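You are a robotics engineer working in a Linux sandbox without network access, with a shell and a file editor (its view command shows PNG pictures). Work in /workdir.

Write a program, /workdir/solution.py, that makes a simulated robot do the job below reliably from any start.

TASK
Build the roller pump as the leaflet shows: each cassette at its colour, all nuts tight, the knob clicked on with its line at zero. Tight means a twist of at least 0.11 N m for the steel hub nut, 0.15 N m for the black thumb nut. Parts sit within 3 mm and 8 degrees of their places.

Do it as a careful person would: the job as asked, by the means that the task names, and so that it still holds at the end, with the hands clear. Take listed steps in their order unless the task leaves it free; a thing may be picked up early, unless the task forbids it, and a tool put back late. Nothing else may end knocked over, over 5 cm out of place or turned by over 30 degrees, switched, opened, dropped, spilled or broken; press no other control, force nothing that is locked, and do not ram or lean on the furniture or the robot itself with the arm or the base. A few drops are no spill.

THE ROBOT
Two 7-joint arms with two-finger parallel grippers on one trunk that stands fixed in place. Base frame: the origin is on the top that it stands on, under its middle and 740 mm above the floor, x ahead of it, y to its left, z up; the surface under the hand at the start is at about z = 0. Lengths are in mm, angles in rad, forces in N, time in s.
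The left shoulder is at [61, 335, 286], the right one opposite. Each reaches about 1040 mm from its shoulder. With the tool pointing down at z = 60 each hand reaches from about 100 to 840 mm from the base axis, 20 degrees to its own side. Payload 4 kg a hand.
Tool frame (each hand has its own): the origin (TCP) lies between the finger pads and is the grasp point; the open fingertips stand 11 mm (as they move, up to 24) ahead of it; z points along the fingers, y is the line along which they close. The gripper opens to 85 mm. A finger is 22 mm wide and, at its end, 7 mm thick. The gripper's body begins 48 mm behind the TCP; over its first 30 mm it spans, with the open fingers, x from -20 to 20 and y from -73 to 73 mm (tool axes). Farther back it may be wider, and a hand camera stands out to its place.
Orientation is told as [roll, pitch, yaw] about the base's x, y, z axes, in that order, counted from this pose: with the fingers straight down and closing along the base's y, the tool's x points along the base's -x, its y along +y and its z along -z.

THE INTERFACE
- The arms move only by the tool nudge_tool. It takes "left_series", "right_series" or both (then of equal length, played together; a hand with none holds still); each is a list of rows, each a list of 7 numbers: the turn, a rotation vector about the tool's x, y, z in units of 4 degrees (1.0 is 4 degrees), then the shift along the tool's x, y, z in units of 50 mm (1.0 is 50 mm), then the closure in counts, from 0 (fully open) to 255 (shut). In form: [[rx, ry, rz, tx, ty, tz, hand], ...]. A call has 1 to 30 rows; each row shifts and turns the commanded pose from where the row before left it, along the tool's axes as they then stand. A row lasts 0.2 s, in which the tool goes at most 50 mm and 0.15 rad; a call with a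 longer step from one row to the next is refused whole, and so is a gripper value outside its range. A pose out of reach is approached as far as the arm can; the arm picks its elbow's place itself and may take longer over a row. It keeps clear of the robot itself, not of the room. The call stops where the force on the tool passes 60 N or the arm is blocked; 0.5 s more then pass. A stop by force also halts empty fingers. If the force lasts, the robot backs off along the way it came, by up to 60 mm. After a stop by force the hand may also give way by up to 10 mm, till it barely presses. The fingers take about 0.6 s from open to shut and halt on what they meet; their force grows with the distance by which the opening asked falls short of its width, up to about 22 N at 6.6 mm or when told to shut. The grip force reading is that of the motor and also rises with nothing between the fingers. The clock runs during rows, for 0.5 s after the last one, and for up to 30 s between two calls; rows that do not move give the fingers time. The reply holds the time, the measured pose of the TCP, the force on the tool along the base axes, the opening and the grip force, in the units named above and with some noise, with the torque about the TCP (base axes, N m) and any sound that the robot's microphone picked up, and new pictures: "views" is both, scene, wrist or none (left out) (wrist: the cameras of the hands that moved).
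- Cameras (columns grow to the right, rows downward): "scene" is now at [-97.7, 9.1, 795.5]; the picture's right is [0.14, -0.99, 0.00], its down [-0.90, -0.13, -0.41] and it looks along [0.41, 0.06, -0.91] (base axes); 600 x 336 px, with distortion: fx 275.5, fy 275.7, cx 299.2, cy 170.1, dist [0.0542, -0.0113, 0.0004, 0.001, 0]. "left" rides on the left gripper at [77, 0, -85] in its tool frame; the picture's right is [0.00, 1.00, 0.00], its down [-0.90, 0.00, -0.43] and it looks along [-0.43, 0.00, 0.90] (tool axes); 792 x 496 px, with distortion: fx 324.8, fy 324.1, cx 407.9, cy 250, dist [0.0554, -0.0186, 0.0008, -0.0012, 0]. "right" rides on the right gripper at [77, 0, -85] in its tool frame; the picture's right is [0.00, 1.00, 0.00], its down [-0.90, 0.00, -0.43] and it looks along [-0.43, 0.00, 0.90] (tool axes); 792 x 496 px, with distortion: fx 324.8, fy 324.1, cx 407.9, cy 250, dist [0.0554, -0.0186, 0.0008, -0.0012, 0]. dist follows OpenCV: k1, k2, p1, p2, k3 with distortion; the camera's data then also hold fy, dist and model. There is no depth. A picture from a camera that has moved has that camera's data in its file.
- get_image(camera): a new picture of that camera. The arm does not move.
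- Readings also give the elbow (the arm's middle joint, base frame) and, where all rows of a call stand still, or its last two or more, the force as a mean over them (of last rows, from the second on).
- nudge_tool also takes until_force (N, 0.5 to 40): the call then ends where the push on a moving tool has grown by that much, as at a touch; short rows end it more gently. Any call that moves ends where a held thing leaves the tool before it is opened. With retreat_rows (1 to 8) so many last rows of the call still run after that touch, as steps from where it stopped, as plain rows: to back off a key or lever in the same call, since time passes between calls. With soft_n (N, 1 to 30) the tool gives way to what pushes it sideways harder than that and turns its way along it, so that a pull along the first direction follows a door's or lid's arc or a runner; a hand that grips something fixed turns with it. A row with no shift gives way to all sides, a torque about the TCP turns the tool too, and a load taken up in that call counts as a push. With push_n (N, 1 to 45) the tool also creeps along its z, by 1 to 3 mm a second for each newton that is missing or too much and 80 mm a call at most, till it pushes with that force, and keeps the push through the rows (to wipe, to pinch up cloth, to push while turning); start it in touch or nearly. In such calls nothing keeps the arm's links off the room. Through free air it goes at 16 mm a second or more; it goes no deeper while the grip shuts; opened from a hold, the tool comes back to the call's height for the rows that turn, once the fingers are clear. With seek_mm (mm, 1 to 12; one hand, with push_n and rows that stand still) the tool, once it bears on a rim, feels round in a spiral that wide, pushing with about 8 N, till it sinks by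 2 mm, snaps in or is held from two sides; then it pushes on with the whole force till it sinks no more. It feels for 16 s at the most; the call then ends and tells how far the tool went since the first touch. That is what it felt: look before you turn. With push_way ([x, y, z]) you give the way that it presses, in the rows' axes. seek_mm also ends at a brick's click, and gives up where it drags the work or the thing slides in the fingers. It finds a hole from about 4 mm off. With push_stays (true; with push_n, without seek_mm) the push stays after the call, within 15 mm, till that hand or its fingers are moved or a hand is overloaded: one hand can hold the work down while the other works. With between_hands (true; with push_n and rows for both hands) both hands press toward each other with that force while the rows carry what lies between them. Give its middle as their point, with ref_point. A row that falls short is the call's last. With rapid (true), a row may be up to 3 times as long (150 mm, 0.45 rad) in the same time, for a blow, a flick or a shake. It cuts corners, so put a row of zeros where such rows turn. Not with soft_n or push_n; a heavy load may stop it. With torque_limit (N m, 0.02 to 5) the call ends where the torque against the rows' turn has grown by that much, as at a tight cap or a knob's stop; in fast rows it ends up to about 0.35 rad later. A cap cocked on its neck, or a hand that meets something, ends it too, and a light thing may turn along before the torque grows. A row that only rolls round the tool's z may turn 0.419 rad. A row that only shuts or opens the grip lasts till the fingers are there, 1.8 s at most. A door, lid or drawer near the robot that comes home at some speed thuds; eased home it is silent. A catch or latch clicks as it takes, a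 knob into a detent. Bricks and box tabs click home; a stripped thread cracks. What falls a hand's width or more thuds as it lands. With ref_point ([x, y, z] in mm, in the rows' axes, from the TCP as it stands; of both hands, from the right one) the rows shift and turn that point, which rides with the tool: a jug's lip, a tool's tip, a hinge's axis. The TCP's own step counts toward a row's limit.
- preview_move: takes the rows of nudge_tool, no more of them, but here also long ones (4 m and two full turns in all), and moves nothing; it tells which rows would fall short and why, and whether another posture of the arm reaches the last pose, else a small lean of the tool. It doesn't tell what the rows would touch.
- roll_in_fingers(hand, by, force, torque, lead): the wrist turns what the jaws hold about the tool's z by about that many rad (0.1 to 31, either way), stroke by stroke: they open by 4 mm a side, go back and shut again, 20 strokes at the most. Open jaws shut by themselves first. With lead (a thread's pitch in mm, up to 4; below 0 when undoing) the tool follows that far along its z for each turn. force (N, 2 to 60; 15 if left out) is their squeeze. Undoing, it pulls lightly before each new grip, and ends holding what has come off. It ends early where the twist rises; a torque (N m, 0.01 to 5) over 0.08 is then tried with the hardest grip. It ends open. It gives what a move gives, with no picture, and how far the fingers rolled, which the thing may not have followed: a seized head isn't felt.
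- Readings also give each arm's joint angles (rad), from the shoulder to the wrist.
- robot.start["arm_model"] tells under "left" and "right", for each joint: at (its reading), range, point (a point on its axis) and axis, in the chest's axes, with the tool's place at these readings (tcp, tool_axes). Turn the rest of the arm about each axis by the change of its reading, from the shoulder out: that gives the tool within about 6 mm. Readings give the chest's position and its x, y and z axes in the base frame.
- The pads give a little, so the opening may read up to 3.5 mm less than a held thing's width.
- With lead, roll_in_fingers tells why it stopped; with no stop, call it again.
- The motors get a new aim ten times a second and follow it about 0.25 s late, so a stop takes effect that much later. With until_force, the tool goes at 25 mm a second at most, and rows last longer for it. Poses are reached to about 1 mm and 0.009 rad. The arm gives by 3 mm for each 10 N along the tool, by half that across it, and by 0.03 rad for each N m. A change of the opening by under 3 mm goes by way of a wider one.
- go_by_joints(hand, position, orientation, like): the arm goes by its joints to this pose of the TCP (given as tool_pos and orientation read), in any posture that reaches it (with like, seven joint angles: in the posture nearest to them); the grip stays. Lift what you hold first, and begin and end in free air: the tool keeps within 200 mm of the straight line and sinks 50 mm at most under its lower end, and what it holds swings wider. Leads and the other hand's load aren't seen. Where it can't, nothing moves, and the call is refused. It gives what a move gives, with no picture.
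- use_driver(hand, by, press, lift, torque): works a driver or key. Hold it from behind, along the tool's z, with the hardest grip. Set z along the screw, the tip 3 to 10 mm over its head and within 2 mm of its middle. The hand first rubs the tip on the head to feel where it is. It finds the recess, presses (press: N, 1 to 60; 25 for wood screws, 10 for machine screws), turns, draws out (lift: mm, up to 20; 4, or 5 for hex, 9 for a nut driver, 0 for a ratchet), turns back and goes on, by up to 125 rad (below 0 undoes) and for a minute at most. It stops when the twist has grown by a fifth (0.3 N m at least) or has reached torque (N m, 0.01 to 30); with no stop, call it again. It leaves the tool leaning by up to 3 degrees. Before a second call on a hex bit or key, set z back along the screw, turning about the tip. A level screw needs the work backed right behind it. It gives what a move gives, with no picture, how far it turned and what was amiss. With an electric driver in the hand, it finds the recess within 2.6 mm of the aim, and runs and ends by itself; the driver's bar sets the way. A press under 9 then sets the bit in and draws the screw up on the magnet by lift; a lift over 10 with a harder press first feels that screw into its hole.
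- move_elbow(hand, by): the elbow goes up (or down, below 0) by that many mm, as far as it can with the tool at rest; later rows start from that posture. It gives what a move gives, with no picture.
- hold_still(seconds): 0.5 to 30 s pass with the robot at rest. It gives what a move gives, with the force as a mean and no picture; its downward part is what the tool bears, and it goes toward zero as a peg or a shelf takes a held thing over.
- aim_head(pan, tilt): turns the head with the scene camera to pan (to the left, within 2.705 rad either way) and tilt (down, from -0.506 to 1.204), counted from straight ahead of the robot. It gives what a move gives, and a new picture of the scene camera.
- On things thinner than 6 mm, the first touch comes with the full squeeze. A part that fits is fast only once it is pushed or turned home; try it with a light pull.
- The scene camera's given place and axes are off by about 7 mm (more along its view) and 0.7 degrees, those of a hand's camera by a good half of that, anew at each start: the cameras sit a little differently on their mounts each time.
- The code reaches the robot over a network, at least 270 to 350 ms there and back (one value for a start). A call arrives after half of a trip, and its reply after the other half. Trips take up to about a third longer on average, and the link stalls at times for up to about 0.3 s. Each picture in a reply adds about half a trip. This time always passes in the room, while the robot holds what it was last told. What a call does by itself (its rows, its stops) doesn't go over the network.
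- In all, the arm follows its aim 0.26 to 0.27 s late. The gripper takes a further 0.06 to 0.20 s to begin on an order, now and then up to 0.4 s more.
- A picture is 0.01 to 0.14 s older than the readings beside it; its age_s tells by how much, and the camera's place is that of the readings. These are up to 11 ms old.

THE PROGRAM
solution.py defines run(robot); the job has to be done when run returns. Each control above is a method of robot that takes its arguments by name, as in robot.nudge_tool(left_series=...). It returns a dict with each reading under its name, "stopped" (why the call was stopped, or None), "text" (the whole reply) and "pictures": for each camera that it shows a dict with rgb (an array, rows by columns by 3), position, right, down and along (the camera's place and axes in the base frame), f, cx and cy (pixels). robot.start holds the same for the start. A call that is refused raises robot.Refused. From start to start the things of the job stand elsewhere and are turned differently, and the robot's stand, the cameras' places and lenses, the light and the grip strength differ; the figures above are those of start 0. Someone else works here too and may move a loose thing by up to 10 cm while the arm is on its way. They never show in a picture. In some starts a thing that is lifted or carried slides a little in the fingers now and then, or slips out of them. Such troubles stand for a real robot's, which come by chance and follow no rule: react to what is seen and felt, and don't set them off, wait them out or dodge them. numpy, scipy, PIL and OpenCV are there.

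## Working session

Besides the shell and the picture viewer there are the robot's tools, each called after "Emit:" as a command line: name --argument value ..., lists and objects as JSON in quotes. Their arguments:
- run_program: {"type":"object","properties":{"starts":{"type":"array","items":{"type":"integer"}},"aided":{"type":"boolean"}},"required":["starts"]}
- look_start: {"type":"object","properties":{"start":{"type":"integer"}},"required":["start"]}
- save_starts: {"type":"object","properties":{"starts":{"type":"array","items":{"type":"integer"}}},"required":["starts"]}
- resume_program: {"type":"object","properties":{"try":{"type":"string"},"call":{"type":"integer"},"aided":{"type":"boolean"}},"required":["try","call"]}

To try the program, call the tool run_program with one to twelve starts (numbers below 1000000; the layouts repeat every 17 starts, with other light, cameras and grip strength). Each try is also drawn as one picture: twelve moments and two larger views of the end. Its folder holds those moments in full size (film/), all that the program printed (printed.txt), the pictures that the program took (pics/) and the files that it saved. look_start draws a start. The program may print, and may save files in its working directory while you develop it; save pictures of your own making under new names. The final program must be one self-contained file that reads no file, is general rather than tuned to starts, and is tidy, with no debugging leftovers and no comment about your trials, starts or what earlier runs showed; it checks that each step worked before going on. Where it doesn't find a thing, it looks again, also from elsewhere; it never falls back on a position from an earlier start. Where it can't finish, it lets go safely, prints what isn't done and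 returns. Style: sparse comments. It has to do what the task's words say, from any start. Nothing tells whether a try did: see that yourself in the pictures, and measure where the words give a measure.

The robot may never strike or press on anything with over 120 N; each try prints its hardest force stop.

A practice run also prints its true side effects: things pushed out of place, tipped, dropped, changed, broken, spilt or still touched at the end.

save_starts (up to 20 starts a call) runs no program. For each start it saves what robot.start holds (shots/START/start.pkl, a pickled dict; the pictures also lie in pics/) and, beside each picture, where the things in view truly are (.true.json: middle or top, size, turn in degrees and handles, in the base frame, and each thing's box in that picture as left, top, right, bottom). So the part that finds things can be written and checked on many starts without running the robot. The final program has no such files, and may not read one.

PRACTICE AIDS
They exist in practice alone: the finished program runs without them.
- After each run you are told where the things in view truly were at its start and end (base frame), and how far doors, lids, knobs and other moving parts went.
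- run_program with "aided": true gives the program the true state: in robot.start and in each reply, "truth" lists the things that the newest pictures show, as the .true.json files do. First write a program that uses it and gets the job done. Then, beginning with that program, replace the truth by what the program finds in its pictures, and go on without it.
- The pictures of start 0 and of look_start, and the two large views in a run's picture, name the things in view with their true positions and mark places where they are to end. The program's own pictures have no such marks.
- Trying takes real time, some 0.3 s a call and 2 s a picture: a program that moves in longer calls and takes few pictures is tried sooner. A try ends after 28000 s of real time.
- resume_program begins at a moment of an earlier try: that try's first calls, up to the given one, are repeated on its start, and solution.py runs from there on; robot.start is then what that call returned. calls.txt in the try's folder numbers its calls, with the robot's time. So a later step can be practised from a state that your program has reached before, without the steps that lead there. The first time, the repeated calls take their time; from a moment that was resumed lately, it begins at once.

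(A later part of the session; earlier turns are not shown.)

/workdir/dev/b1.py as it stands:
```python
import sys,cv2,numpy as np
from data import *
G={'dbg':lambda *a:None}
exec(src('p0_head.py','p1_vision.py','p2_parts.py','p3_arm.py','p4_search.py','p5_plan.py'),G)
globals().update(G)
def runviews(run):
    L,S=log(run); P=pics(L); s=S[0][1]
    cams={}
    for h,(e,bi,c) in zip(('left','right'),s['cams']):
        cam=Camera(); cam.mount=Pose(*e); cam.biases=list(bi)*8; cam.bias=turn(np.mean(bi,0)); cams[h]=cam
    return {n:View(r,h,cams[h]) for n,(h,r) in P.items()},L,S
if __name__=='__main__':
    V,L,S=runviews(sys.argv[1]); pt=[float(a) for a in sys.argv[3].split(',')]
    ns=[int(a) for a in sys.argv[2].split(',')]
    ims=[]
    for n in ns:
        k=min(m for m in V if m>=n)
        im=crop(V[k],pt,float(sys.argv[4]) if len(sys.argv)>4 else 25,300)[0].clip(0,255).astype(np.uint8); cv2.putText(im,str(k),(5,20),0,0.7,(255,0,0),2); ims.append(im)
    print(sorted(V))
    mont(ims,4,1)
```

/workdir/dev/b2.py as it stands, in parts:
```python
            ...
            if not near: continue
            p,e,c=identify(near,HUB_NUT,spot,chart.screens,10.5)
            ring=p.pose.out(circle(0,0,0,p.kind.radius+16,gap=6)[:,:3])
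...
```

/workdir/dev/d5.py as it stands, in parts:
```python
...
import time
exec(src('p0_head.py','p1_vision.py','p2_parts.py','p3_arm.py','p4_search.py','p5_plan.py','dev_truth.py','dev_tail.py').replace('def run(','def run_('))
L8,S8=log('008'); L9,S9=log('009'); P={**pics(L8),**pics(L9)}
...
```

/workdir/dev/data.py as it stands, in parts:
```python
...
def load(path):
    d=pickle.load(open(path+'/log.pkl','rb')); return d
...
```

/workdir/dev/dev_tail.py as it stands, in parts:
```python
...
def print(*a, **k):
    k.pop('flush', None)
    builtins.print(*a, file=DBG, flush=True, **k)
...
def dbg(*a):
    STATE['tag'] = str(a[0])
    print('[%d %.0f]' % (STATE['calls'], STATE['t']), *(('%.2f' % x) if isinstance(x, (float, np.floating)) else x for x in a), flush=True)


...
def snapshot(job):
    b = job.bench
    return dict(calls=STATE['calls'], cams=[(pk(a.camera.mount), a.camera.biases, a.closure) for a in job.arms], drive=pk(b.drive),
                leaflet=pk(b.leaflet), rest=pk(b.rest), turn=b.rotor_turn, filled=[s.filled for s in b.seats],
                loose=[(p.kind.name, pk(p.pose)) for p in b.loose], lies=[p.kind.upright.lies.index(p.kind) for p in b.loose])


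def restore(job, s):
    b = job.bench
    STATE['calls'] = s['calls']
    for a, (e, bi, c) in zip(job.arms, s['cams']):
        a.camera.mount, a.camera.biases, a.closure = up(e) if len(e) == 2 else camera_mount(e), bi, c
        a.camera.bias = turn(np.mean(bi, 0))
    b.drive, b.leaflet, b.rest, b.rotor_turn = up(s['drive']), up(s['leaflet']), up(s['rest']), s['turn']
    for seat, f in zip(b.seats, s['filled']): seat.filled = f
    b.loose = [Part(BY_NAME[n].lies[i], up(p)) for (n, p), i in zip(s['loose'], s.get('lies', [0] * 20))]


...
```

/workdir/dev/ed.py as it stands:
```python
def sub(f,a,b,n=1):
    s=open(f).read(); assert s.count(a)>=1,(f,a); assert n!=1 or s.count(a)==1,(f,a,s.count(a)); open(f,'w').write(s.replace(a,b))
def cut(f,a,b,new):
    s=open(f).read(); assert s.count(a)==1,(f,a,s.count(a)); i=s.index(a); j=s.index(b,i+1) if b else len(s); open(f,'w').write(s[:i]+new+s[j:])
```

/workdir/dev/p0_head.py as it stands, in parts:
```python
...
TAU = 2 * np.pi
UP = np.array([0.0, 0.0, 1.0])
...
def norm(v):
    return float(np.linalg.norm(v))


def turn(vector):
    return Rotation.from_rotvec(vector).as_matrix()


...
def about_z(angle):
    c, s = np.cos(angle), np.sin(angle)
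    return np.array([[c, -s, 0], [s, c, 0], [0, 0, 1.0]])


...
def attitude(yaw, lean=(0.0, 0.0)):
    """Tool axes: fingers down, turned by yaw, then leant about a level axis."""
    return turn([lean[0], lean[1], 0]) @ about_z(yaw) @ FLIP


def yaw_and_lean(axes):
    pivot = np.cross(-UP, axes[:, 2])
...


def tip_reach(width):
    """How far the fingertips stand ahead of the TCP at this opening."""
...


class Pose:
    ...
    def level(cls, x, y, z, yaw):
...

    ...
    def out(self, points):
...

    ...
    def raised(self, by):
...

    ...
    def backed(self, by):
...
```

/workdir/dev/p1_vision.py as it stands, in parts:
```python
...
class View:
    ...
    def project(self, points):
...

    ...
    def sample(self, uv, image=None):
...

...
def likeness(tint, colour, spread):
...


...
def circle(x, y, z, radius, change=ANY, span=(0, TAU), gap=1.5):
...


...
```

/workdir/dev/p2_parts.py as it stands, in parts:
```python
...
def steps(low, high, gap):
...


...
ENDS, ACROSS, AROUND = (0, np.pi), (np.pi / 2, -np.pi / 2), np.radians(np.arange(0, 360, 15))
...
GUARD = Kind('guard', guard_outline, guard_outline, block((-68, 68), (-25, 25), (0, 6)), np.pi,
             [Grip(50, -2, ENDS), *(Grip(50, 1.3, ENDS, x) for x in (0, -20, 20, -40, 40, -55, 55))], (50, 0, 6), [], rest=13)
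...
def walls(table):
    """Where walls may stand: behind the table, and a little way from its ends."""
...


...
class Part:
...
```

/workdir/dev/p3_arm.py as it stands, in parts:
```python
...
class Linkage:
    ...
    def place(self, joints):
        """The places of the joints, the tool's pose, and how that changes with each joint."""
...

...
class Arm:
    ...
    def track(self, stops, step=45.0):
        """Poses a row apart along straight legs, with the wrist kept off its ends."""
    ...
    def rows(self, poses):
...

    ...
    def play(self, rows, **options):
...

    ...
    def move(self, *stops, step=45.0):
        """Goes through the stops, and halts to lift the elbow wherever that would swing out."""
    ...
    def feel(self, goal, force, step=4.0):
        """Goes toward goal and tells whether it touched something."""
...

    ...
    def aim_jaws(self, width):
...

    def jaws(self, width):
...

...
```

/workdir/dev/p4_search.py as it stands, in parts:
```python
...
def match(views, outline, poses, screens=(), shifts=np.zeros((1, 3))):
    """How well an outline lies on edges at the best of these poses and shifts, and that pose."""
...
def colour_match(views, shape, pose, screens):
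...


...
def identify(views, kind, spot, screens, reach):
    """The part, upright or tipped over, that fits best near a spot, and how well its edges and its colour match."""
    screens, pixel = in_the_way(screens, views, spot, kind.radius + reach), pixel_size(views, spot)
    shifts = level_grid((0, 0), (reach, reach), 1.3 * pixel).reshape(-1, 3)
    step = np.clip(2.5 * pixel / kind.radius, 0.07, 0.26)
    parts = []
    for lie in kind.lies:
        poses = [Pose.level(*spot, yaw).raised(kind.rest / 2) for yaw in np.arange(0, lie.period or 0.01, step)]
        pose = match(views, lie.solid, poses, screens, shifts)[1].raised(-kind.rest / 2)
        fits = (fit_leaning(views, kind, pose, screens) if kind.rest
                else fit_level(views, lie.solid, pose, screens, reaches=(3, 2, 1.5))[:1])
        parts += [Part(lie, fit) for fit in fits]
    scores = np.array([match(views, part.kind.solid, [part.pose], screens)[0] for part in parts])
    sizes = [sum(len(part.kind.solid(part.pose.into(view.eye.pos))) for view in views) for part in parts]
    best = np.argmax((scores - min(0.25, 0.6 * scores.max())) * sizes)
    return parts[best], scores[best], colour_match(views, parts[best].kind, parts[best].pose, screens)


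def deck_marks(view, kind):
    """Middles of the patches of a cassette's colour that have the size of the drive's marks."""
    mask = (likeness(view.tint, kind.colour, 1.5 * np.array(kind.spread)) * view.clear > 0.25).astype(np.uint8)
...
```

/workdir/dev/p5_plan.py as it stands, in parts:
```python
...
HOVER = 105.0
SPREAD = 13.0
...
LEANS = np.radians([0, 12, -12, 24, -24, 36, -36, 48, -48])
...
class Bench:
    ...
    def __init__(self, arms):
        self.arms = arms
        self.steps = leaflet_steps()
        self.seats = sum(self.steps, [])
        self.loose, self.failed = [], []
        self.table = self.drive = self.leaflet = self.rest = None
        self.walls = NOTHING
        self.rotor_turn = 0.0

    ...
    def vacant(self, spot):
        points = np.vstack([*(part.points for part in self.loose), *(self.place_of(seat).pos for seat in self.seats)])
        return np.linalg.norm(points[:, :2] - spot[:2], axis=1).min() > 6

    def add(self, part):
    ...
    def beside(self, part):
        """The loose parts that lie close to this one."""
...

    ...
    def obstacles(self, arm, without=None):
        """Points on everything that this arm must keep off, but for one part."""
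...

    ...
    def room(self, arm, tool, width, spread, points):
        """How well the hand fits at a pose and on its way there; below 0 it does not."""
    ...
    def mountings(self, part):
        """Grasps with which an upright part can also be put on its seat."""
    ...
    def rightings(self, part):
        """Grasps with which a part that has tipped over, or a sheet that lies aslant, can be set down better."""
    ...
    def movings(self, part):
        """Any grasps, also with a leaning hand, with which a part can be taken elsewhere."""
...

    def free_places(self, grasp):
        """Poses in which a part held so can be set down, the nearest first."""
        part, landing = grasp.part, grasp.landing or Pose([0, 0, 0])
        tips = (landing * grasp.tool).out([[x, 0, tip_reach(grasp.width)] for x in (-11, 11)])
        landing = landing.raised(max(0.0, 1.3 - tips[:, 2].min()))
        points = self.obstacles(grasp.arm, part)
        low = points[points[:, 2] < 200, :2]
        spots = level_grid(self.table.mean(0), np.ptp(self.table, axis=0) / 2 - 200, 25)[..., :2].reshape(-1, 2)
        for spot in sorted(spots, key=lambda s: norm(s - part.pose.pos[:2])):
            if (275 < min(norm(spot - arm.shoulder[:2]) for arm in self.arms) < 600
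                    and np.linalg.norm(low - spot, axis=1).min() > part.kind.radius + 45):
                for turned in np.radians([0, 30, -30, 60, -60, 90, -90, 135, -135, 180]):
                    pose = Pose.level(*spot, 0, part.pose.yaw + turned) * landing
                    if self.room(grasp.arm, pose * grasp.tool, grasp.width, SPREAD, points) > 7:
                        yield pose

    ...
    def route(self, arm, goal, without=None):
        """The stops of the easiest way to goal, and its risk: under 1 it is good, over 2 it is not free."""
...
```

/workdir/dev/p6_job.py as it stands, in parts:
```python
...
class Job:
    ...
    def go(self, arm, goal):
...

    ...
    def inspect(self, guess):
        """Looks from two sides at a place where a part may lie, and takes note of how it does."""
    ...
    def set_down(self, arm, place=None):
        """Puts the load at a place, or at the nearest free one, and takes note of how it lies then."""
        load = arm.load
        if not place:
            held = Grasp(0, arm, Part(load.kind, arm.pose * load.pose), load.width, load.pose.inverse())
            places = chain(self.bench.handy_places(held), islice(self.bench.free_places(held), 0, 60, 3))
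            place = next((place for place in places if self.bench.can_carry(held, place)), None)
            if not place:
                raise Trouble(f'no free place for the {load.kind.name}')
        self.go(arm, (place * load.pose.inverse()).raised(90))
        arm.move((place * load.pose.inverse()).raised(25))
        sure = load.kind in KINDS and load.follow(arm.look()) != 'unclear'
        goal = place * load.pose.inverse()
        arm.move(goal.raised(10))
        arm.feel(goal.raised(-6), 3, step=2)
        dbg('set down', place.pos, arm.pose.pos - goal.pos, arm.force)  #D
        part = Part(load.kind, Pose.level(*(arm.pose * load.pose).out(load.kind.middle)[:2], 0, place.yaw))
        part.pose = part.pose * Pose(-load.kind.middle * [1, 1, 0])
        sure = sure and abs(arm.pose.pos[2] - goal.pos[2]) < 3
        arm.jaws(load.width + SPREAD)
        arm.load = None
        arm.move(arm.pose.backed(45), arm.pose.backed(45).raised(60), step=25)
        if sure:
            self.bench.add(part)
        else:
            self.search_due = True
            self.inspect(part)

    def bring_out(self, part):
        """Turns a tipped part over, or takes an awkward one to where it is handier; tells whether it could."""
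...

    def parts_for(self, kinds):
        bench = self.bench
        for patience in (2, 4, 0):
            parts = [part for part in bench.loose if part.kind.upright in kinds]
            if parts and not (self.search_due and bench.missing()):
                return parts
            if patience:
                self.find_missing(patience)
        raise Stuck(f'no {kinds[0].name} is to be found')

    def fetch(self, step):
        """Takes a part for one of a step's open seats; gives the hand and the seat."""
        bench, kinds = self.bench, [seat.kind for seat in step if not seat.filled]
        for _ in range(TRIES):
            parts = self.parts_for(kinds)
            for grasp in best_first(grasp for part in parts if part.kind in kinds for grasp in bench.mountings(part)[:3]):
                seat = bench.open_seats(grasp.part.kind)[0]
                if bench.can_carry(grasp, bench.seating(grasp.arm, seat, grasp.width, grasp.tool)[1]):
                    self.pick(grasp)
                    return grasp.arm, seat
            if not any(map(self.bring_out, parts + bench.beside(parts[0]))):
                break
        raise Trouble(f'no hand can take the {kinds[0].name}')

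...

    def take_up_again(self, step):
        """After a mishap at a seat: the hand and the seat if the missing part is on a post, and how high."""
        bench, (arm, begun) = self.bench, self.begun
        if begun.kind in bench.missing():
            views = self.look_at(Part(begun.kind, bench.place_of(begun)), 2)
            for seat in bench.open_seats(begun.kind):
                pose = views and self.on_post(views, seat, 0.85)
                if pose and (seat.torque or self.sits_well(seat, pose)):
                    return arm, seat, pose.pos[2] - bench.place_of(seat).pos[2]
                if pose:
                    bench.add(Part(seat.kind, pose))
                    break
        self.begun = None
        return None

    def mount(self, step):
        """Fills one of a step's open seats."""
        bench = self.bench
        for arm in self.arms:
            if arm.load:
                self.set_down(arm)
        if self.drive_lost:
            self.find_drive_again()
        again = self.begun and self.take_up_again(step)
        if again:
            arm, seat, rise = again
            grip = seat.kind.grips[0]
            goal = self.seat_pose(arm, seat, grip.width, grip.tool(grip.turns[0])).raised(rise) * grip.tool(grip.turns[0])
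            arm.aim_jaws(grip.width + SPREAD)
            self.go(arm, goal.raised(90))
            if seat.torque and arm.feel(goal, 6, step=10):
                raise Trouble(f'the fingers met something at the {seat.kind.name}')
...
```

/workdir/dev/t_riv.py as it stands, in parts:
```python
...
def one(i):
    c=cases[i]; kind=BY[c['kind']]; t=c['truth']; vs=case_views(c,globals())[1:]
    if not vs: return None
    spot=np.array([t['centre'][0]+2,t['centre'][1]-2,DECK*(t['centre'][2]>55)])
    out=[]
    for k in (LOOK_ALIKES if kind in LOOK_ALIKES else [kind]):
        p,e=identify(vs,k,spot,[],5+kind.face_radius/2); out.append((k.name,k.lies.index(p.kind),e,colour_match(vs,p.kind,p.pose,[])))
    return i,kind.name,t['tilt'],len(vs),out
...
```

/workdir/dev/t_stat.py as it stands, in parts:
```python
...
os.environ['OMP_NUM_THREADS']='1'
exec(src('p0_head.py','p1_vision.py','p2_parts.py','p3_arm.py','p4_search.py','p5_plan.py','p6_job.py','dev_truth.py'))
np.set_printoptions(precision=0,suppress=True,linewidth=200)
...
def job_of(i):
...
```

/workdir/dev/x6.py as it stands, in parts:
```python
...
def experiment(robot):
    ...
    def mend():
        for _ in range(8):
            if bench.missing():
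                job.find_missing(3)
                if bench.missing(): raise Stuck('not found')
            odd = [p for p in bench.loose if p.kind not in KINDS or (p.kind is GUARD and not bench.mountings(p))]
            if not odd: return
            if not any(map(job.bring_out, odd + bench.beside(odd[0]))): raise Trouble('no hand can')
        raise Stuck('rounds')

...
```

```bash
cd /workdir; for s in 1 2 4 6 7 8 9 12 13 16; do echo "== $s"; grep -v "^   <" runs/015_start$s/dbg.txt | awk '/DROPPED/{print; f=1; next} /CHECKPOINT/{f=0} f&&/pick|set down|inspected|Trying|truth/' | cut -c1-130 | sed -e 's/  */ /g' | awk '/DROPPED/{d=$0; n=0; buf=""; next} {buf=buf"\n"$0; n++; if(n==3){print d buf} else if(n>3) print}' | grep -v "thumb nut 3 \[ 33" | head -40; done
```

```text
== 1
[133 319] DROPPED thumb nut [ 382.5 -423.6 156.3]
[139 335] truth ([335.0, -506.0, 7.0], 180)
Trying again: the fingers met something at the thumb nut
[164 448] set down [ 332.5 -500. 0. ] [ 0.26 -0.21 -0.2 ] [-0.7 -0.1 0. ]
[170 460] truth ([332.0, -500.0, 7.0], 180)
[183 514] set down [ 332.5 -500. 0. ] [ 1.88 -0.19 -0.3 ] [-0.4 0. 1.2]
[191 529] truth ([335.0, -501.0, 7.0], 180)
[203 581] set down [ 332.5 -500. 0. ] [ 0.9 0.07 -0.49] [-0.6 -0.2 0.8]
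[209 594] truth ([333.0, -500.0, 7.0], 180)
[222 647] set down [ 332.5 -500. 0. ] [ 0.51 0.24 -1.59] [0.5 0.9 0.8]
[228 660] truth []
[242 714] set down [ 332.5 -500. 0. ] [-0.61 0.65 -0.1 ] [-1.3 -0.1 0. ]
[248 726] truth []
[264 784] set down [ 532.5 -425. 11.82] [-0.74 0.26 8.58] [-0.3 0.3 1.4]
[273 803] inspected thumb nut thumb nut 1 [ 514.97 -438.81 0. ] -118.56 0.25 0.93 False
[273 803] truth ([508.0, -446.0, 7.0], 0)
[279 820] inspected thumb nut thumb nut 0 [ 507.58 -445.51 0. ] -0.00 0.73 0.97 True
[279 820] truth ([508.0, -446.0, 7.0], 0)
== 2
[68 190] DROPPED hub nut [402.5 -42.4 150.1]
[78 211] inspected hub nut hub nut 3 [388.26 -29.09 -0. ] -0.00 0.55 0.52 True
[78 211] truth ([388.0, -29.0, 7.0], 180)
[78 211] pick hub nut 3 [388.26 -29.09 -0. ] right 10.34 24 [-7.79 -4.5 ] 109.23
[96 272] set down [450. 307.5 11.82] [ 0.74 -0.02 8.29] [-0.5 0. 0.2]
[104 289] inspected hub nut hub nut 2 [449.58 299.61 0. ] -153.40 0.35 0.81 True
[104 289] truth ([446.0, 296.0, 12.0], 90)
[104 289] pick hub nut 2 [449.58 299.61 0. ] right 13.90 24 [ 16.12 -32.19] 222.00
[117 327] set down [450. 307.5 6. ] [ 0.01 -0.06 -3.03] [-0.9 0.8 0.6]
[123 342] inspected hub nut hub nut 3 [456.07 297.72 -0. ] -0.00 0.50 0.71 True
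[123 342] truth ([456.0, 298.0, 7.0], 180)
[123 342] pick hub nut 3 [456.07 297.72 -0. ] left 12.58 24 [ 54.56 -31.5 ] 71.35
[143 392] set down [450. 307.5 11.82] [ 0.74 -0.29 1.01] [-0.3 -0.4 0.1]
[151 407] inspected hub nut hub nut 2 [452.87 315.74 0. ] -120.14 0.38 0.72 True
[151 407] truth ([453.0, 316.0, 13.0], 90)
[151 407] pick hub nut 2 [452.87 315.74 0. ] left 17.77 24 [15.57 -9.04] 282.58
[166 439] set down [375. 257.5 7.42] [-0.76 -1.32 8.35] [-0.1 -0.2 -1.1]
[172 454] inspected hub nut hub nut 0 [365.39 249.8 0. ] 0.00 0.58 0.92 True
[172 454] truth ([365.0, 250.0, 7.0], 0)
[189 489] DROPPED knob [499.7 134.5 149.5]
[199 509] inspected knob knob 1 [446.66 132.84 0. ] -2.88 0.43 0.87 True
[199 509] truth ([447.0, 133.0, 13.0], 90)
[199 509] pick knob 1 [446.66 132.84 0. ] left 9.83 26 [ 0.9 17.98] 160.54
[216 543] set down [500. 82.5 9. ] [0.36 0.52 4.14] [-1.2 -0.1 1.6]
[225 560] inspected knob knob 0 [502.19 95.3 0. ] -68.58 0.66 0.99 True
[225 560] truth ([503.0, 95.0, 9.0], 0)
== 4
[134 330] DROPPED rotor [383.6 159.3 150.1]
[140 350] inspected rotor rotor 3 [392.76 197.57 -0. ] 29.59 0.74 0.84 True
[140 350] truth ([393.0, 198.0, 16.0], 180)
[140 350] pick rotor 3 [392.76 197.57 -0. ] left 17.56 56 [-27. 0.19] 92.82
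[158 412] set down [532.5 335. 33.1] [-0.29 -1.27 -0.26] [-0.2 -0.9 -0.5]
[168 431] inspected rotor rotor 3 [521.29 329.56 0. ] 14.35 0.24 0.22 False
[168 431] truth ([530.0, 342.0, 22.0], 116)
[174 461] inspected rotor rotor 2 [530.13 342.49 -0. ] 56.10 0.43 0.83 True
[174 461] truth ([530.0, 342.0, 22.0], 116)
[174 461] pick rotor 2 [530.13 342.49 -0. ] left 14.89 56 [-14.94 10.04] 133.16
[192 514] set down [532.5 310. 25.9] [0.86 0.25 0.44] [ 0.8 0.3 -0.6]
[201 531] inspected rotor rotor 0 [519. 290.92 0. ] 10.37 0.56 0.95 True
[201 531] truth ([519.0, 291.0, 16.0], 0)
[217 567] DROPPED guard [ 303.1 -377.1 197.2]
[223 587] inspected guard guard 0 [ 285.27 -374.62 1.92] 77.97 0.69 0.84 True
[223 587] truth ([285.0, -375.0, 5.0], 4)
[223 587] pick orange cassette 0 [ 191.62 -334.59 -0. ] right 2.89 32 [ 7.62 35.18] 183.45
[236 624] set down [ 207.5 -565. 0. ] [-0.14 0.52 -0.06] [ 0.4 -0.2 1.5]
[238 627] pick thumb nut 0 [ 218.95 -426.57 -0. ] right 6.84 24 [ 6.21 23.18] 170.50
[253 652] set down [ 282.5 -515. 0. ] [ 0.82 0.42 -0.09] [-0.4 0.3 0.3]
Trying again: no hand can
Trying again: no hand can
Trying again: no hand can
Trying again: no hand can
Trying again: no hand can
Trying again: no hand can
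Trying again: no hand can
Trying again: no hand can
== 6
[51 154] DROPPED rotor [335.8 272.6 149.9]
[57 177] inspected rotor rotor 3 [299.6 231.04 -0. ] 21.52 0.75 0.86 True
[57 177] truth ([300.0, 231.0, 16.0], 180)
[57 177] pick rotor 3 [299.6 231.04 -0. ] left 18.07 56 [26.7 -3.98] 230.28
[78 249] set down [410. 372.5 33.07] [-0.01 0.29 0.18] [0.2 0.2 0.1]
[84 263] inspected rotor rotor 2 [409.32 375.9 0. ] 78.27 0.13 0.34 False
[84 263] truth ([405.0, 380.0, 22.0], 116)
[90 299] inspected rotor rotor 2 [404.84 380.54 -0. ] 78.17 0.46 0.81 True
[90 299] truth ([405.0, 380.0, 22.0], 116)
[90 299] pick rotor 2 [404.84 380.54 -0. ] left 15.64 56 [-8.81 1.85] 116.05
[110 352] set down [510. 122.5 25.9] [ 0.46 -0.23 10.04] [-0.7 1. 2.1]
[118 370] inspected rotor rotor 0 [518.24 160.17 0. ] 33.57 0.60 1.00 True
[118 370] truth ([518.0, 160.0, 16.0], 0)
[134 408] DROPPED guard [ 294.4 -367.1 197.2]
[140 428] inspected guard guard 0 [ 267.91 -358.69 -0. ] 106.59 0.70 0.65 True
[140 428] truth ([268.0, -359.0, 3.0], 0)
[140 428] pick guard 0 [ 267.91 -358.69 -0. ] right 4.72 50 [11.5 3.43] 222.41
[154 458] set down [ 385. -552.5 0. ] [ 1.4 0.65 -0.07] [ 0.8 -0.2 1.5]
[196 540] DROPPED hub nut [410.6 122.2 150.8]
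[204 557] inspected hub nut hub nut 3 [400.11 112.04 -0. ] -0.00 0.50 0.47 True
[204 557] truth ([400.0, 112.0, 7.0], 180)
[204 557] pick hub nut 3 [400.11 112.04 -0. ] left 10.62 24 [-46.76 27. ] 301.35
[219 597] set down [410. 122.5 11.82] [0.17 0.42 1.38] [-0.2 -0.6 0.1]
[225 610] inspected hub nut hub nut 2 [408.9 115.79 -0. ] 60.39 0.39 0.99 True
[225 610] truth ([409.0, 116.0, 13.0], 90)
[225 610] pick hub nut 2 [408.9 115.79 -0. ] left 17.26 24 [-23.47 13.34] 109.28
[245 658] set down [360. 172.5 7. ] [ 0.29 2.55 -0.81] [ 0.1 0.4 -0.5]
[251 672] inspected hub nut hub nut 0 [353.95 164.42 -0. ] 0.00 0.57 0.89 True
[251 672] truth ([354.0, 164.0, 7.0], 0)
== 7
[66 209] DROPPED blue cassette [ 279.9 -201.1 199.8]
[72 226] inspected blue cassette blue cassette 2 [ 358.09 -147.68 -0. ] 75.91 0.69 0.99 True
[72 226] truth ([359.0, -144.0, 18.0], 180)
[72 226] pick blue cassette 2 [ 358.09 -147.68 -0. ] right 15.67 52 [-17.46 4.38] 144.11
[89 292] set down [525. 495. 25.5] [-0.04 -0.28 6.62] [ 0. -0.5 0.8]
[99 317] inspected blue cassette blue cassette 1 [509.84 478.11 0. ] -133.67 0.61 0.89 True
[99 317] truth ([510.0, 478.0, 29.0], 90)
[99 317] pick blue cassette 1 [509.84 478.11 0. ] left 17.17 52 [ 19.53 -18.65] 138.83
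[117 373] set down [500. 420. 17.73] [-1.4 0.57 0.22] [0.1 0.1 1. ]
[123 387] inspected blue cassette blue cassette 2 [481.96 435.82 -0. ] 136.85 0.67 0.95 True
[123 387] truth ([480.0, 438.0, 18.0], 180)
[123 387] pick blue cassette 2 [481.96 435.82 -0. ] left 19.81 52 [-30.78 -32.83] 87.19
[141 431] set down [450. 470. 25.53] [-0.85 -0.21 -0.02] [-0.9 0. 0.6]
[150 449] inspected blue cassette blue cassette 1 [445.26 452.44 -0. ] -102.96 0.57 0.93 True
[150 449] truth ([445.0, 452.0, 29.0], 90)
[150 449] pick blue cassette 1 [445.26 452.44 -0. ] left 20.19 52 [26.31 -6.05] 278.32
[163 494] set down [ 575. -330. 18.] [ 0.82 -0.06 1.76] [-0.7 0.5 -0.4]
[172 515] inspected blue cassette blue cassette 2 [ 551.38 -323.57 -0. ] 167.38 0.76 0.89 True
[172 515] truth ([548.0, -323.0, 18.0], 180)
[172 515] pick blue cassette 2 [ 551.38 -323.57 -0. ] right 17.77 52 [ -7.86 -35.13] 200.68
[187 553] set down [ 450. -405. 25.11] [ 0.84 -2.19 0.32] [0.6 0.2 0.6]
[193 565] inspected blue cassette blue cassette 1 [ 462.7 -394.06 0. ] -131.98 0.59 1.00 True
[193 565] truth ([463.0, -394.0, 29.0], 90)
[193 565] pick blue cassette 1 [ 462.7 -394.06 0. ] right 20.27 52 [ 26.76 -24.08] 273.26
[211 608] set down [ 475. -405. 18.] [ 0.1 0.56 -0.5 ] [ 0.3 -1.2 0.6]
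[217 622] inspected blue cassette blue cassette 0 [ 471.7 -393.29 -0. ] -72.16 0.71 0.99 True
[217 622] truth ([466.0, -377.0, 18.0], 0)
== 8
[90 271] DROPPED blue cassette [534.5 281.6 165.8]
[96 294] inspected blue cassette blue cassette 1 [496.11 269.9 -0. ] -91.01 0.54 0.97 True
[96 294] truth ([496.0, 270.0, 29.0], 90)
[96 294] pick blue cassette 1 [496.11 269.9 -0. ] left 8.12 57.18 [0. 0.] 203.14
Trying again: the blue cassette was not gripped
[114 351] inspected blue cassette blue cassette 1 [491.13 271.16 -0. ] -121.24 0.55 0.98 True
[114 351] truth ([491.0, 271.0, 29.0], 90)
[114 351] pick blue cassette 1 [491.13 271.16 -0. ] left 15.41 52 [15.39 -9.33] 98.43
[128 396] set down [510. 280. 16.91] [-0.06 0.02 0.12] [-0.1 0. 1.2]
[134 410] inspected blue cassette blue cassette 2 [510.44 301.31 -0. ] 89.28 0.68 0.96 True
[134 410] truth ([510.0, 305.0, 18.0], 180)
[134 410] pick blue cassette 2 [510.44 301.31 -0. ] left 19.73 52 [-45. 0.57] 113.31
[150 460] set down [510. 280. 25.53] [-0.27 0.1 2.61] [-0.6 -0.2 2. ]
[156 473] inspected blue cassette blue cassette 1 [510.83 298.92 -0. ] -90.68 0.54 0.97 True
[156 473] truth ([511.0, 299.0, 29.0], 90)
[156 473] pick blue cassette 1 [510.83 298.92 -0. ] left 8.05 57.18 [0. 0.] 206.72
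Trying again: the blue cassette was not gripped
[173 520] inspected blue cassette blue cassette 1 [511.01 299.56 -0. ] -120.02 0.55 0.94 True
[173 520] truth ([511.0, 300.0, 29.0], 90)
[173 520] pick blue cassette 1 [511.01 299.56 -0. ] left 18.99 52 [15.59 -9.01] 281.86
[185 556] set down [ 435. -495. 18.] [ 0.69 -0.68 -0.13] [ 0.2 -1.1 0.1]
[193 577] inspected blue cassette blue cassette 0 [ 429.49 -484.71 -0. ] -59.74 0.69 0.85 True
[193 577] truth ([421.0, -470.0, 18.0], 0)
== 9
[52 154] DROPPED thumb nut [ 324.3 -546.4 151.5]
[59 172] inspected thumb nut thumb nut 3 [ 311.7 -554.7 -0. ] 0.00 0.65 0.49 True
[59 172] truth ([312.0, -554.0, 7.0], 180)
[59 172] pick thumb nut 3 [ 311.7 -554.7 -0. ] right 12.89 24 [ 31.5 -54.56] 59.93
[77 222] set down [ 300. -547.5 11.82] [ 0.81 -0.26 1.4 ] [0.4 0.3 0.4]
[85 237] inspected thumb nut thumb nut 2 [ 304.69 -536.77 0. ] -151.52 0.52 0.99 True
[85 237] truth ([304.0, -537.0, 13.0], 90)
[85 237] pick thumb nut 2 [ 304.69 -536.77 0. ] right 18.16 24 [ 8.58 -15.82] 271.72
[101 274] set down [ 275. -547.5 7.42] [0.29 0.76 4.75] [0. 0.2 0.3]
[108 291] inspected thumb nut thumb nut 0 [ 263.8 -553.53 0. ] -0.00 0.77 0.97 True
[108 291] truth ([264.0, -554.0, 7.0], 0)
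[185 478] DROPPED hub nut [374.4 52. 184.3]
[195 511] inspected hub nut hub nut 1 [773.45 377.14 0. ] 2.48 0.13 0.74 False
[195 511] truth ([374.0, 48.0, 13.0], 90)
[216 610] inspected hub nut hub nut 2 [ 307.5 -261.05 60.2 ] 6.80 0.29 0.62 False
[216 610] truth ([374.0, 48.0, 13.0], 90)
[220 624] inspected hub nut hub nut 2 [ 374.69 -260.57 60.2 ] -0.83 0.22 0.84 False
[220 624] truth ([374.0, 48.0, 13.0], 90)
[248 740] inspected hub nut hub nut 2 [ 149.84 -921.95 0. ] -25.35 0.19 0.53 False
[248 740] truth ([374.0, 48.0, 13.0], 90)
[264 796] inspected hub nut hub nut 1 [-53.28 -44.4 0. ] -33.52 0.06 0.05 False
[264 796] truth ([374.0, 48.0, 13.0], 90)
[269 816] inspected hub nut thumb nut 1 [-41.53 54.6 0. ] -56.83 0.14 0.53 False
[269 816] truth ([374.0, 48.0, 13.0], 90)
[273 828] truth ([374.0, 48.0, 13.0], 90)
== 12
[75 216] DROPPED guard [ 324.3 -297.8 195.3]
[81 237] inspected guard guard 0 [ 305.67 -301.09 8.23] 110.25 0.65 0.89 True
[81 237] truth ([305.0, -302.0, 11.0], 20)
[81 237] pick guard 0 [ 305.67 -301.09 8.23] left -1.78 50 [ 2.14 -5.96] 178.03
[95 280] set down [447.5 302.5 9.01] [-1.25 -0.97 -0.61] [ 0.2 -0.4 0.5]
[136 361] DROPPED hub nut [422.5 102.5 149.5]
[142 377] inspected hub nut hub nut 3 [422.26 101.4 -0. ] -0.00 0.47 0.47 True
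[142 377] truth ([422.0, 102.0, 7.0], 180)
[142 377] pick hub nut 3 [422.26 101.4 -0. ] left 12.26 24 [-54.56 31.5 ] 302.66
[157 423] set down [422.5 102.5 11.82] [ 0.26 -0.46 1.56] [-0.1 -0.2 1. ]
[163 437] inspected hub nut hub nut 2 [409.82 106.81 0. ] 32.71 0.27 0.97 False
[163 437] truth ([410.0, 107.0, 13.0], 90)
[175 477] inspected hub nut hub nut 1 [775.23 542.59 0. ] -28.97 0.11 0.79 False
[175 477] truth ([410.0, 107.0, 13.0], 90)
[196 570] inspected hub nut hub nut 2 [303.12 -36.97 60.2 ] -174.62 0.22 0.70 False
[196 570] truth ([410.0, 107.0, 13.0], 90)
[200 583] inspected hub nut hub nut 2 [ 305.61 -160.01 60.2 ] -3.08 0.24 0.76 False
[200 583] truth ([410.0, 107.0, 13.0], 90)
[204 596] inspected hub nut hub nut 2 [374.06 -31.41 60.2 ] -4.08 0.21 0.84 False
[204 596] truth ([410.0, 107.0, 13.0], 90)
[224 687] truth ([410.0, 107.0, 13.0], 90)
[232 724] inspected hub nut roller 1 [-75.28 57.66 0. ] 90.06 0.11 0.94 False
[232 724] truth ([410.0, 107.0, 13.0], 90)
[245 765] inspected hub nut hub nut 1 [-87.47 -91.58 -0. ] 1.79 0.11 0.93 False
[245 765] truth ([410.0, 107.0, 13.0], 90)
== 13
[48 141] DROPPED roller [ 383.6 -327.3 153.6]
[55 158] inspected roller roller 1 [ 342.42 -270.64 -0. ] -115.54 0.57 0.93 True
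[55 158] truth ([342.0, -270.0, 7.0], 90)
[55 158] pick roller 1 [ 342.42 -270.64 -0. ] left -6.71 22.74 [-0. 0.] 290.70
[70 207] set down [410. 247.5 0. ] [ 1.43 -0.58 0.3 ] [0.5 0.2 1.3]
[76 219] inspected roller roller 1 [411.68 246.52 -0. ] -22.70 0.50 0.91 True
[76 219] truth ([411.0, 247.0, 7.0], 90)
[76 219] pick roller 1 [411.68 246.52 -0. ] left 5.19 14.70 [0. 0.] 189.27
[91 249] set down [410. 247.5 8.46] [-0.43 -0.33 0.97] [ 0.5 -0.2 -0.3]
[98 268] inspected roller roller 0 [406.89 260.7 -0. ] -0.00 0.69 0.96 True
[98 268] truth ([407.0, 261.0, 9.0], 180)
[135 350] DROPPED knob [ 385.5 -328.3 152.2]
[141 364] inspected knob knob 2 [ 361.66 -415.01 -0. ] -0.00 0.77 0.99 True
[141 364] truth ([361.0, -415.0, 9.0], 180)
[141 364] pick knob 2 [ 361.66 -415.01 -0. ] right 20.43 26 [27. -0.] 232.03
[156 413] set down [ 335. -452.5 12.91] [-0.31 -0.11 0.34] [ 1.2 -0.6 0.9]
[166 431] inspected knob knob 1 [ 336.63 -444.43 0. ] -90.42 0.64 0.96 True
[166 431] truth ([336.0, -444.0, 13.0], 90)
[166 431] pick knob 1 [ 336.63 -444.43 0. ] right 20.01 26 [18. -0.13] 231.70
[181 476] set down [310. 497.5 9. ] [ 0.15 0.45 12.56] [-1.2 -0.2 1.2]
[189 498] inspected knob knob 2 [310.59 497.61 0. ] -0.02 0.39 0.99 True
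[189 498] truth ([310.0, 499.0, 9.0], 0)
[189 498] pick knob 2 [310.59 497.61 0. ] left 20.47 26 [ 0.01 27. ] 202.71
[211 552] set down [360. 447.5 12.81] [-0.15 -0.64 0.74] [ 1.1 -1.1 -0.3]
[219 568] inspected knob knob 1 [362.42 437.77 0. ] -89.67 0.57 0.99 True
[219 568] truth ([363.0, 438.0, 13.0], 90)
[219 568] pick knob 1 [362.42 437.77 0. ] left 20.30 26 [36. 0.2] 253.17
[237 603] set down [335. 347.5 9. ] [-0.09 -0. -1.43] [ 0.2 -0.4 0.4]
[243 617] inspected knob knob 0 [334.74 334.26 -0. ] 40.53 0.64 0.99 True
[243 617] truth ([335.0, 335.0, 9.0], 0)
== 16
[72 212] DROPPED guard [ 409.1 -366.3 196.4]
[78 234] inspected guard guard 0 [ 428.37 -355.11 -0. ] 88.70 0.64 0.42 True
[78 234] truth ([428.0, -355.0, 3.0], 0)
Trying again: no hand can
Trying again: no hand can
Trying again: no hand can
Trying again: no hand can
Trying again: no hand can
Trying again: no hand can
Trying again: no hand can
Trying again: no hand can
```

```bash
cd /workdir/dev; export OMP_NUM_THREADS=1 OPENBLAS_NUM_THREADS=1; cat > b4.py <<'E'
from t_stat import *
np.set_printoptions(precision=1,suppress=True,linewidth=200)
for i,pose,rest in ((4,Pose.level(285.27,-374.62,1.92,np.radians(77.97))*Pose([0,0,0],turn([np.radians(4),0,0])),Pose.level(340.69,-343.24,0,np.radians(81.5))),(4,Pose.level(285.27,-374.62,1.92,np.radians(77.97))*Pose([0,0,0],turn([np.radians(-4),0,0])),Pose.level(340.69,-343.24,0,np.radians(81.5))),(16,Pose.level(428.37,-355.11,0,np.radians(88.7)),Pose.level(375.97,-380.52,0,np.radians(-77.4)))):
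  for r in (rest,None):
    job=job_of(i); b=job.bench; b.rest=r
    g=[p for p in b.loose if p.kind is GUARD][0]; b.loose=[g]; g.pose=pose
    print(i,bool(r),'mount',len(b.mountings(g)),'right',len(b.rightings(g)),'mov',len(b.movings(g)), job.bring_out(g),job.story)
E
python b4.py; python b1.py 015_start4 221,223 310,-360,5 110 >/dev/null; cp /tmp/a.png /tmp/b.png;  python b1.py 015_start16 76,78 400,-365,5 110 >/dev/null; python -c "
import cv2,numpy as np
cv2.imwrite('/tmp/a.png',np.hstack([cv2.imread('/tmp/b.png')[:,:600],cv2.imread('/tmp/a.png')[:,:600]]))"
```

```text
4 True mount 0 right 0 mov 63 True ['r:move guard0']
4 False mount 2 right 0 mov 135 True ['r:move guard0']
4 True mount 0 right 0 mov 52 True ['r:move guard0']
4 False mount 0 right 0 mov 71 True ['r:move guard0']
16 True mount 0 right 0 mov 0 False []
16 False mount 0 right 0 mov 0 False []
```

View /tmp/a.png

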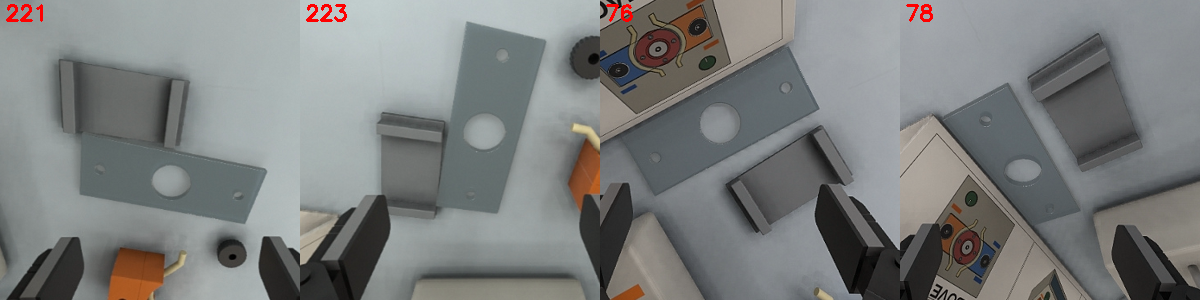

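```bash
cd /workdir/dev; export OMP_NUM_THREADS=1 OPENBLAS_NUM_THREADS=1; mkdir -p old15; cp p[0-9]_*.py old15/; python - <<'E'
from ed import *
# 1: table margin, bare ring
sub('p5_plan.py','''        return np.linalg.norm(points[:, :2] - spot[:2], axis=1).min() > 6
''','''        inside = np.all(np.abs(spot[:2] - self.table.mean(0)) < np.ptp(self.table, axis=0) / 2 - 40)
        return inside and np.linalg.norm(points[:, :2] - spot[:2], axis=1).min() > 6
''')
sub('p4_search.py','''    best = np.argmax((scores - min(0.25, 0.6 * scores.max())) * sizes)
    return parts[best], scores[best], colour_match(views, parts[best].kind, parts[best].pose, screens)
''','''    best = np.argmax((scores - min(0.25, 0.6 * scores.max())) * sizes)
    part = parts[best]
    ring = part.pose.out(circle(0, 0, 0, part.kind.radius + 16, gap=6)[:, :3])
    alone = max(likeness(view.sample(view.project(ring), view.tint), 0, [0.5, 0.04, 0.04]).mean() for view in views)
    return part, scores[best] + 0.1 * alone ** 4, colour_match(views, part.kind, part.pose, screens)
''')
sub('p4_search.py','''    """The part, upright or tipped over, that fits best near a spot, and how well its edges and its colour match."""
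''','''    """The part, upright or tipped over, that fits best near a spot, and how well its edges and its colour match.

    Edges with bare table all round them count for more.
    """
''')
# 3: used places
sub('p5_plan.py','self.loose, self.failed = [], []','self.loose, self.failed, self.used = [], [], []')
sub('p5_plan.py','''            if (275 < min(norm(spot - arm.shoulder[:2]) for arm in self.arms) < 600
''','''            if (275 < min(norm(spot - arm.shoulder[:2]) for arm in self.arms) < 600
                    and all(norm(spot - old) > 70 for kind, old in self.used if kind is part.kind)
''')
sub('p6_job.py','''        arm.jaws(load.width + SPREAD)
        arm.load = None
''','''        self.bench.used.append((load.kind, place.pos[:2]))
        arm.jaws(load.width + SPREAD)
        arm.load = None
''')
# 2: sliding
sub('p5_plan.py','''    def free_places(self, grasp):
''','''    def slidings(self, part):
        """Ways to slide a hemmed-in part with shut fingers to where it has more room, as (arm, pose, shift)."""
        top = np.array([*part.pose.out(part.kind.middle)[:2], part.points[:, 2].max()])
        for arm in sorted(self.arms, key=lambda arm: abs(norm(top - arm.shoulder) - 520)):
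            points = self.obstacles(arm, part)
            near = cKDTree(points)

            def gap(shift):
                return near.query(part.points + shift)[0].min()

            shifts = [length * about_z(angle)[0] for length in (60, 120) for angle in steps(0, TAU, 0.1)]
            shifts = [s for s in shifts if all(gap(t * s) > min(gap(0) - 1.5, 4) for t in steps(0.04, 1, 0.08))]
            for shift in sorted(shifts, key=lambda s: norm(s) / 12 - min(gap(s), 40))[:5]:
                for lean, yaw in product(LEANS[:5], AROUND[::2]):
                    tool = Pose(top, attitude(yaw) @ turn([0, lean, 0])).backed(tip_reach(0))
                    if all(self.room(arm, Pose(tool.pos + t * shift, tool.axes), 0, 0, points) > 2 for t in (0, 0.5, 1)):
                        yield arm, tool, shift

    def free_places(self, grasp):
''')
sub('p6_job.py','''    def parts_for(self, kinds):
''','''    def slide_out(self, part):
        """Draws a part that no hand can grip along the table; tells whether it could."""
        for arm, tool, shift in islice(self.bench.slidings(part), 20):
            if self.bench.route(arm, tool.backed(HOVER))[1] < 1:
                dbg('slide', part.kind.name, arm.name, tool.pos, shift)  #D
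                arm.aim_jaws(0)
                self.go(arm, tool.backed(HOVER))
                arm.move(tool.raised(10), step=25)
                self.bench.loose.remove(part)
                if arm.feel(tool.raised(-12), 3, step=2):
                    arm.play(arm.rows(arm.track([Pose(arm.pose.pos + shift, arm.pose.axes)], 5)), push_n=5)
                dbg('slid', arm.pose.pos - tool.pos, arm.force)  #D
                arm.move(arm.pose.backed(HOVER), step=25)
                self.search_due = True
                self.inspect(Part(part.kind, Pose(part.pose.pos + shift, part.pose.axes)))
                return True
        return False

    def parts_for(self, kinds):
''')
sub('p6_job.py','''            if not any(map(self.bring_out, parts + bench.beside(parts[0]))):
''','''            if not any(chain(map(self.bring_out, parts + bench.beside(parts[0])), map(self.slide_out, parts))):
''')
sub('p6_job.py','def take_up_again(self, step):','def take_up_again(self):')
sub('p6_job.py','self.take_up_again(step)','self.take_up_again()')
sub('x6.py','''if not any(map(job.bring_out, odd + bench.beside(odd[0])))''','''if not any(chain(map(job.bring_out, odd + bench.beside(odd[0])), map(job.slide_out, odd)))''')
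sub('dev_tail.py','''turn=b.rotor_turn, filled''','''turn=b.rotor_turn, table=b.table, filled''')
sub('dev_tail.py','''    for seat, f in zip(b.seats''','''    d = b.drive.pos
    b.table = s.get('table', np.array([[-70, d[1] - 700], [d[0] + 430, d[1] + 700]]))
    b.walls = walls(b.table)
    for seat, f in zip(b.seats''')
E
cat >> b4.py <<'E'
    t0=time.time(); print([(a.name,t.pos,s,np.degrees(yaw_and_lean(t.axes)[1])) for a,t,s in islice(b.slidings(g),2)],time.time()-t0)
E
python b4.py; sed -i 's/p,e,c=identify/p,e,c=identify/' b2.py; python b2.py
```

```text
4 True mount 0 right 0 mov 63 True ['r:move guard0']
[('right', array([ 289.8, -377.2,   33.2]), array([-56.4, -20.5,   0. ]), array([ 6. , 10.4])), ('right', array([ 285.5, -384.5,   31.7]), array([-56.4, -20.5,   0. ]), array([24., -0.]))] 3.0396385192871094
4 False mount 2 right 0 mov 135 True ['r:move guard0']
[('right', array([ 288. , -379. ,   33.2]), array([-51.2, -31.3,   0. ]), array([10.4,  6. ])), ('right', array([ 289.8, -377.2,   33.2]), array([-51.2, -31.3,   0. ]), array([ 6. , 10.4]))] 4.344339847564697
4 True mount 0 right 0 mov 52 True ['r:move guard0']
[('right', array([ 289.4, -377.1,   33.2]), array([-56.4, -20.5,   0. ]), array([ 6. , 10.4])), ('right', array([ 285.1, -384.4,   31.7]), array([-56.4, -20.5,   0. ]), array([24., -0.]))] 1.7144813537597656
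4 False mount 0 right 0 mov 71 True ['r:move guard0']
[('right', array([ 289.4, -377.1,   33.2]), array([-51.2, -31.3,   0. ]), array([ 6. , 10.4])), ('right', array([ 290.1, -374.6,   33.2]), array([-51.2, -31.3,   0. ]), array([ 0., 12.]))] 3.4423537254333496
16 True mount 0 right 0 mov 0 False []
[] 6.243569612503052
16 False mount 0 right 0 mov 0 False []
[('right', array([ 425.9, -350.8,   29.6]), array([-47.8, -36.2,   0. ]), array([-10.4,  -6. ])), ('right', array([ 424. , -352.6,   29.6]), array([-47.8, -36.2,   0. ]), array([ -6. , -10.4]))] 1.6843950748443604
[[ -65. -895.]
 [ 770.  500.]]
1 ['*[372.  50.] e0.40 c0.18 b0.98', '[ 90. 285.] e0.34 c0.00 b0.74', '[ 398. -152.] e0.32 c0.00 b0.52', '[ 398. -132.] e0.35 c0.00 b0.60', '[ 55. -12.] e0.45 c0.18 b0.57']
2 ['*[372.  50.] e0.40 c0.87 b0.98', '[ 92. 288.] e0.43 c0.36 b0.90', '[425. -12.] e0.40 c0.00 b0.62', '[435. -50.] e0.47 c0.00 b0.42', '[ 455. -148.] e0.46 c0.00 b0.46']
3 ['*[372.  50.] e0.41 c0.67 b0.99', '[595.  38.] e0.43 c0.00 b0.63', '[ 92. 290.] e0.46 c0.46 b0.90', '[425. -12.] e0.32 c0.00 b0.64', '[545.  28.] e0.47 c0.00 b0.47']
4 ['*[372.  50.] e0.41 c0.67 b0.99', '[595.  38.] e0.45 c0.00 b0.62', '[ 92. 290.] e0.46 c0.46 b0.90', '[545.  28.] e0.52 c0.00 b0.40', '[520.  22.] e0.53 c0.00 b0.40']
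5 ['*[372.  50.] e0.41 c0.67 b0.99', '[595.  38.] e0.45 c0.00 b0.62', '[ 90. 288.] e0.46 c0.00 b0.85', '[545.  28.] e0.52 c0.00 b0.40', '[520.  22.] e0.53 c0.00 b0.40']
6 ['*[372.  50.] e0.41 c0.67 b0.99', '[595.  38.] e0.45 c0.00 b0.62', '[520.  22.] e0.53 c0.00 b0.40', '[ 90. 288.] e0.44 c0.00 b0.83', '[545.  28.] e0.52 c0.00 b0.40']
[[ -65. -795.]
 [ 770.  600.]]
1 ['*[410. 108.] e0.46 c0.49 b0.99', '[ 92. 288.] e0.42 c0.40 b0.82', '[112. 322.] e0.44 c0.41 b0.80', '[398. -88.] e0.41 c0.00 b0.41', '[398. -68.] e0.42 c0.00 b0.40']
2 ['*[412. 110.] e0.44 c0.45 b0.99', '[ 92. 288.] e0.42 c0.40 b0.82', '[398. -70.] e0.41 c0.00 b0.40', '[400. -40.] e0.31 c0.02 b0.59', '[ 495. -108.] e0.55 c0.00 b0.45']
3 ['*[410. 108.] e0.44 c0.84 b0.99', '[ 300. -262.] e0.40 c0.05 b0.54', '[ 92. 290.] e0.31 c0.00 b0.82', '[398. -72.] e0.47 c0.00 b0.41', '[ 290. -285.] e0.40 c0.05 b0.54']
4 ['*[410. 108.] e0.44 c0.84 b0.99', '[708. 120.] e0.36 c0.00 b0.44', '[ 480. -202.] e0.37 c0.00 b0.46', '[ 475. -232.] e0.34 c0.00 b0.45', '[ 92. 290.] e0.31 c0.00 b0.82']
5 ['*[410. 108.] e0.44 c0.84 b0.99', '[708. 120.] e0.36 c0.00 b0.44', '[ 480. -202.] e0.37 c0.00 b0.46', '[ 475. -232.] e0.34 c0.00 b0.45', '[672. 128.] e0.44 c0.00 b0.38']
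```

```bash
cd /workdir/dev; export OMP_NUM_THREADS=1 OPENBLAS_NUM_THREADS=1; python - <<'E'
from ed import *
cut('p5_plan.py','''            def gap(shift):
''','''                for lean, yaw in product(LEANS[:5]''','''            def rubbing(shift):
                return np.mean(near.query(part.points + shift)[0] < 5)

            shifts = [length * about_z(angle)[0] for length in (60, 130) for angle in steps(0, TAU, 0.1)]
            shifts = [s for s in shifts if all(rubbing(t * s) < rubbing(0) + 0.03 for t in steps(0.1, 1, 0.1))]
            for shift in sorted(shifts, key=lambda s: norm(s) / 12 - min(near.query(part.points + s)[0].min(), 40))[:5]:
''')
sub('p5_plan.py','''        return inside and np.linalg.norm(points[:, :2] - spot[:2], axis=1).min() > 6
''','''        return (inside and np.linalg.norm(points[:, :2] - spot[:2], axis=1).min() > 6
                and all(norm((spot - base)[:2]) > 61 for base in [0 * UP, *(arm.shoulder for arm in self.arms)]))
''')
sub('t_riv.py','p,e=identify','p,e,_=identify')
E
python b4.py | tail -4; python t_riv.py; python - <<'E'
import pickle,numpy as np
L=pickle.load(open('layouts.pkl','rb'))
d=[(round(min(np.hypot(t['centre'][0]-61,abs(t['centre'][1])-335),np.hypot(*t['centre'][:2]))),t['name'],t['centre']) for i in L for t in L[i]]
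print(sorted(d)[:5]); print(sorted((t['centre'][0],t['name']) for i in L for t in L[i])[:4])
E
```

```text
16 True mount 0 right 0 mov 0 False []
[('right', array([ 424. , -352.6,   29.6]), array([ 4.5, 59.8,  0. ]), array([ -6. , -10.4])), ('right', array([ 424. , -357.6,   29.6]), array([  4.5, -59.8,   0. ]), array([  6. , -10.4]))] 2.7777841091156006
16 False mount 0 right 0 mov 0 False []
[('right', array([ 425.9, -350.8,   29.6]), array([-47.8, -36.2,   0. ]), array([-10.4,  -6. ])), ('right', array([ 424. , -352.6,   29.6]), array([-47.8, -36.2,   0. ]), array([ -6. , -10.4]))] 1.660552740097046
blue cassette 0.58/0.98(1) 0.59/0.89(2) 0.81/0.97(2)
orange cassette 
plate 0.69/0.94 0.74/0.95 0.75/0.92 0.76/0.86 0.81/0.90(1) 0.86/0.91(1) 0.90/0.86(1) 0.90/0.87(1)
guard 0.53/0.80 0.58/0.90 0.61/0.93 0.61/0.88 0.64/0.92 0.64/0.90 0.66/0.96 0.66/0.50 0.68/0.93
rotor 0.37/0.88(1) 0.55/0.56(2)
knob 0.45/0.07(1) 0.62/0.50 0.64/0.88(1) 0.64/0.32(1) 0.68/0.74(1) 0.71/0.90(1) 0.81/0.95(2) 0.84/0.89(2)
thumb nut 0.63/0.97(2) 0.64/0.49(3) 0.68/0.94(2) 0.70/0.48(3) 0.70/0.50(3) 0.72/0.61(3) 0.72/0.49(3) 0.72/0.65(3) 0.73/0.49(3) 0.74/0.50(3) 0.75/0.50(3) 0.77/0.99(1)
   ratio [0.52, 0.52, 0.54, 0.65, 0.65]
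roller 0.45/0.44(1) 0.57/0.85(1) 0.58/0.91(1)
   ratio [0.53, 0.64, 1.01]
hub nut 0.35/0.86(2) 0.38/0.84(2) 0.53/0.46(3) 0.55/0.62(3) 0.55/0.48(3) 0.58/0.45(3) 0.58/0.99 0.58/0.49(3) 0.60/0.44(3) 0.61/0.58(3) 0.66/0.45(3)
   ratio [0.87, 0.93, 0.93, 0.97, 0.97]
[(71, 'pump roller', [129.0, 313.0, 9.0]), (85, 'black thumb nut', [146.0, -332.0, 7.0]), (92, 'pump roller', [89.0, 25.0, 9.0]), (96, 'pump roller', [124.0, 262.0, 9.0]), (97, 'pump roller', [106.0, 249.0, 9.0])]
[(-10.0, 'orange hose cassette'), (-7.0, 'orange hose cassette'), (49.0, 'blue hose cassette'), (53.0, 'blue hose cassette')]
```

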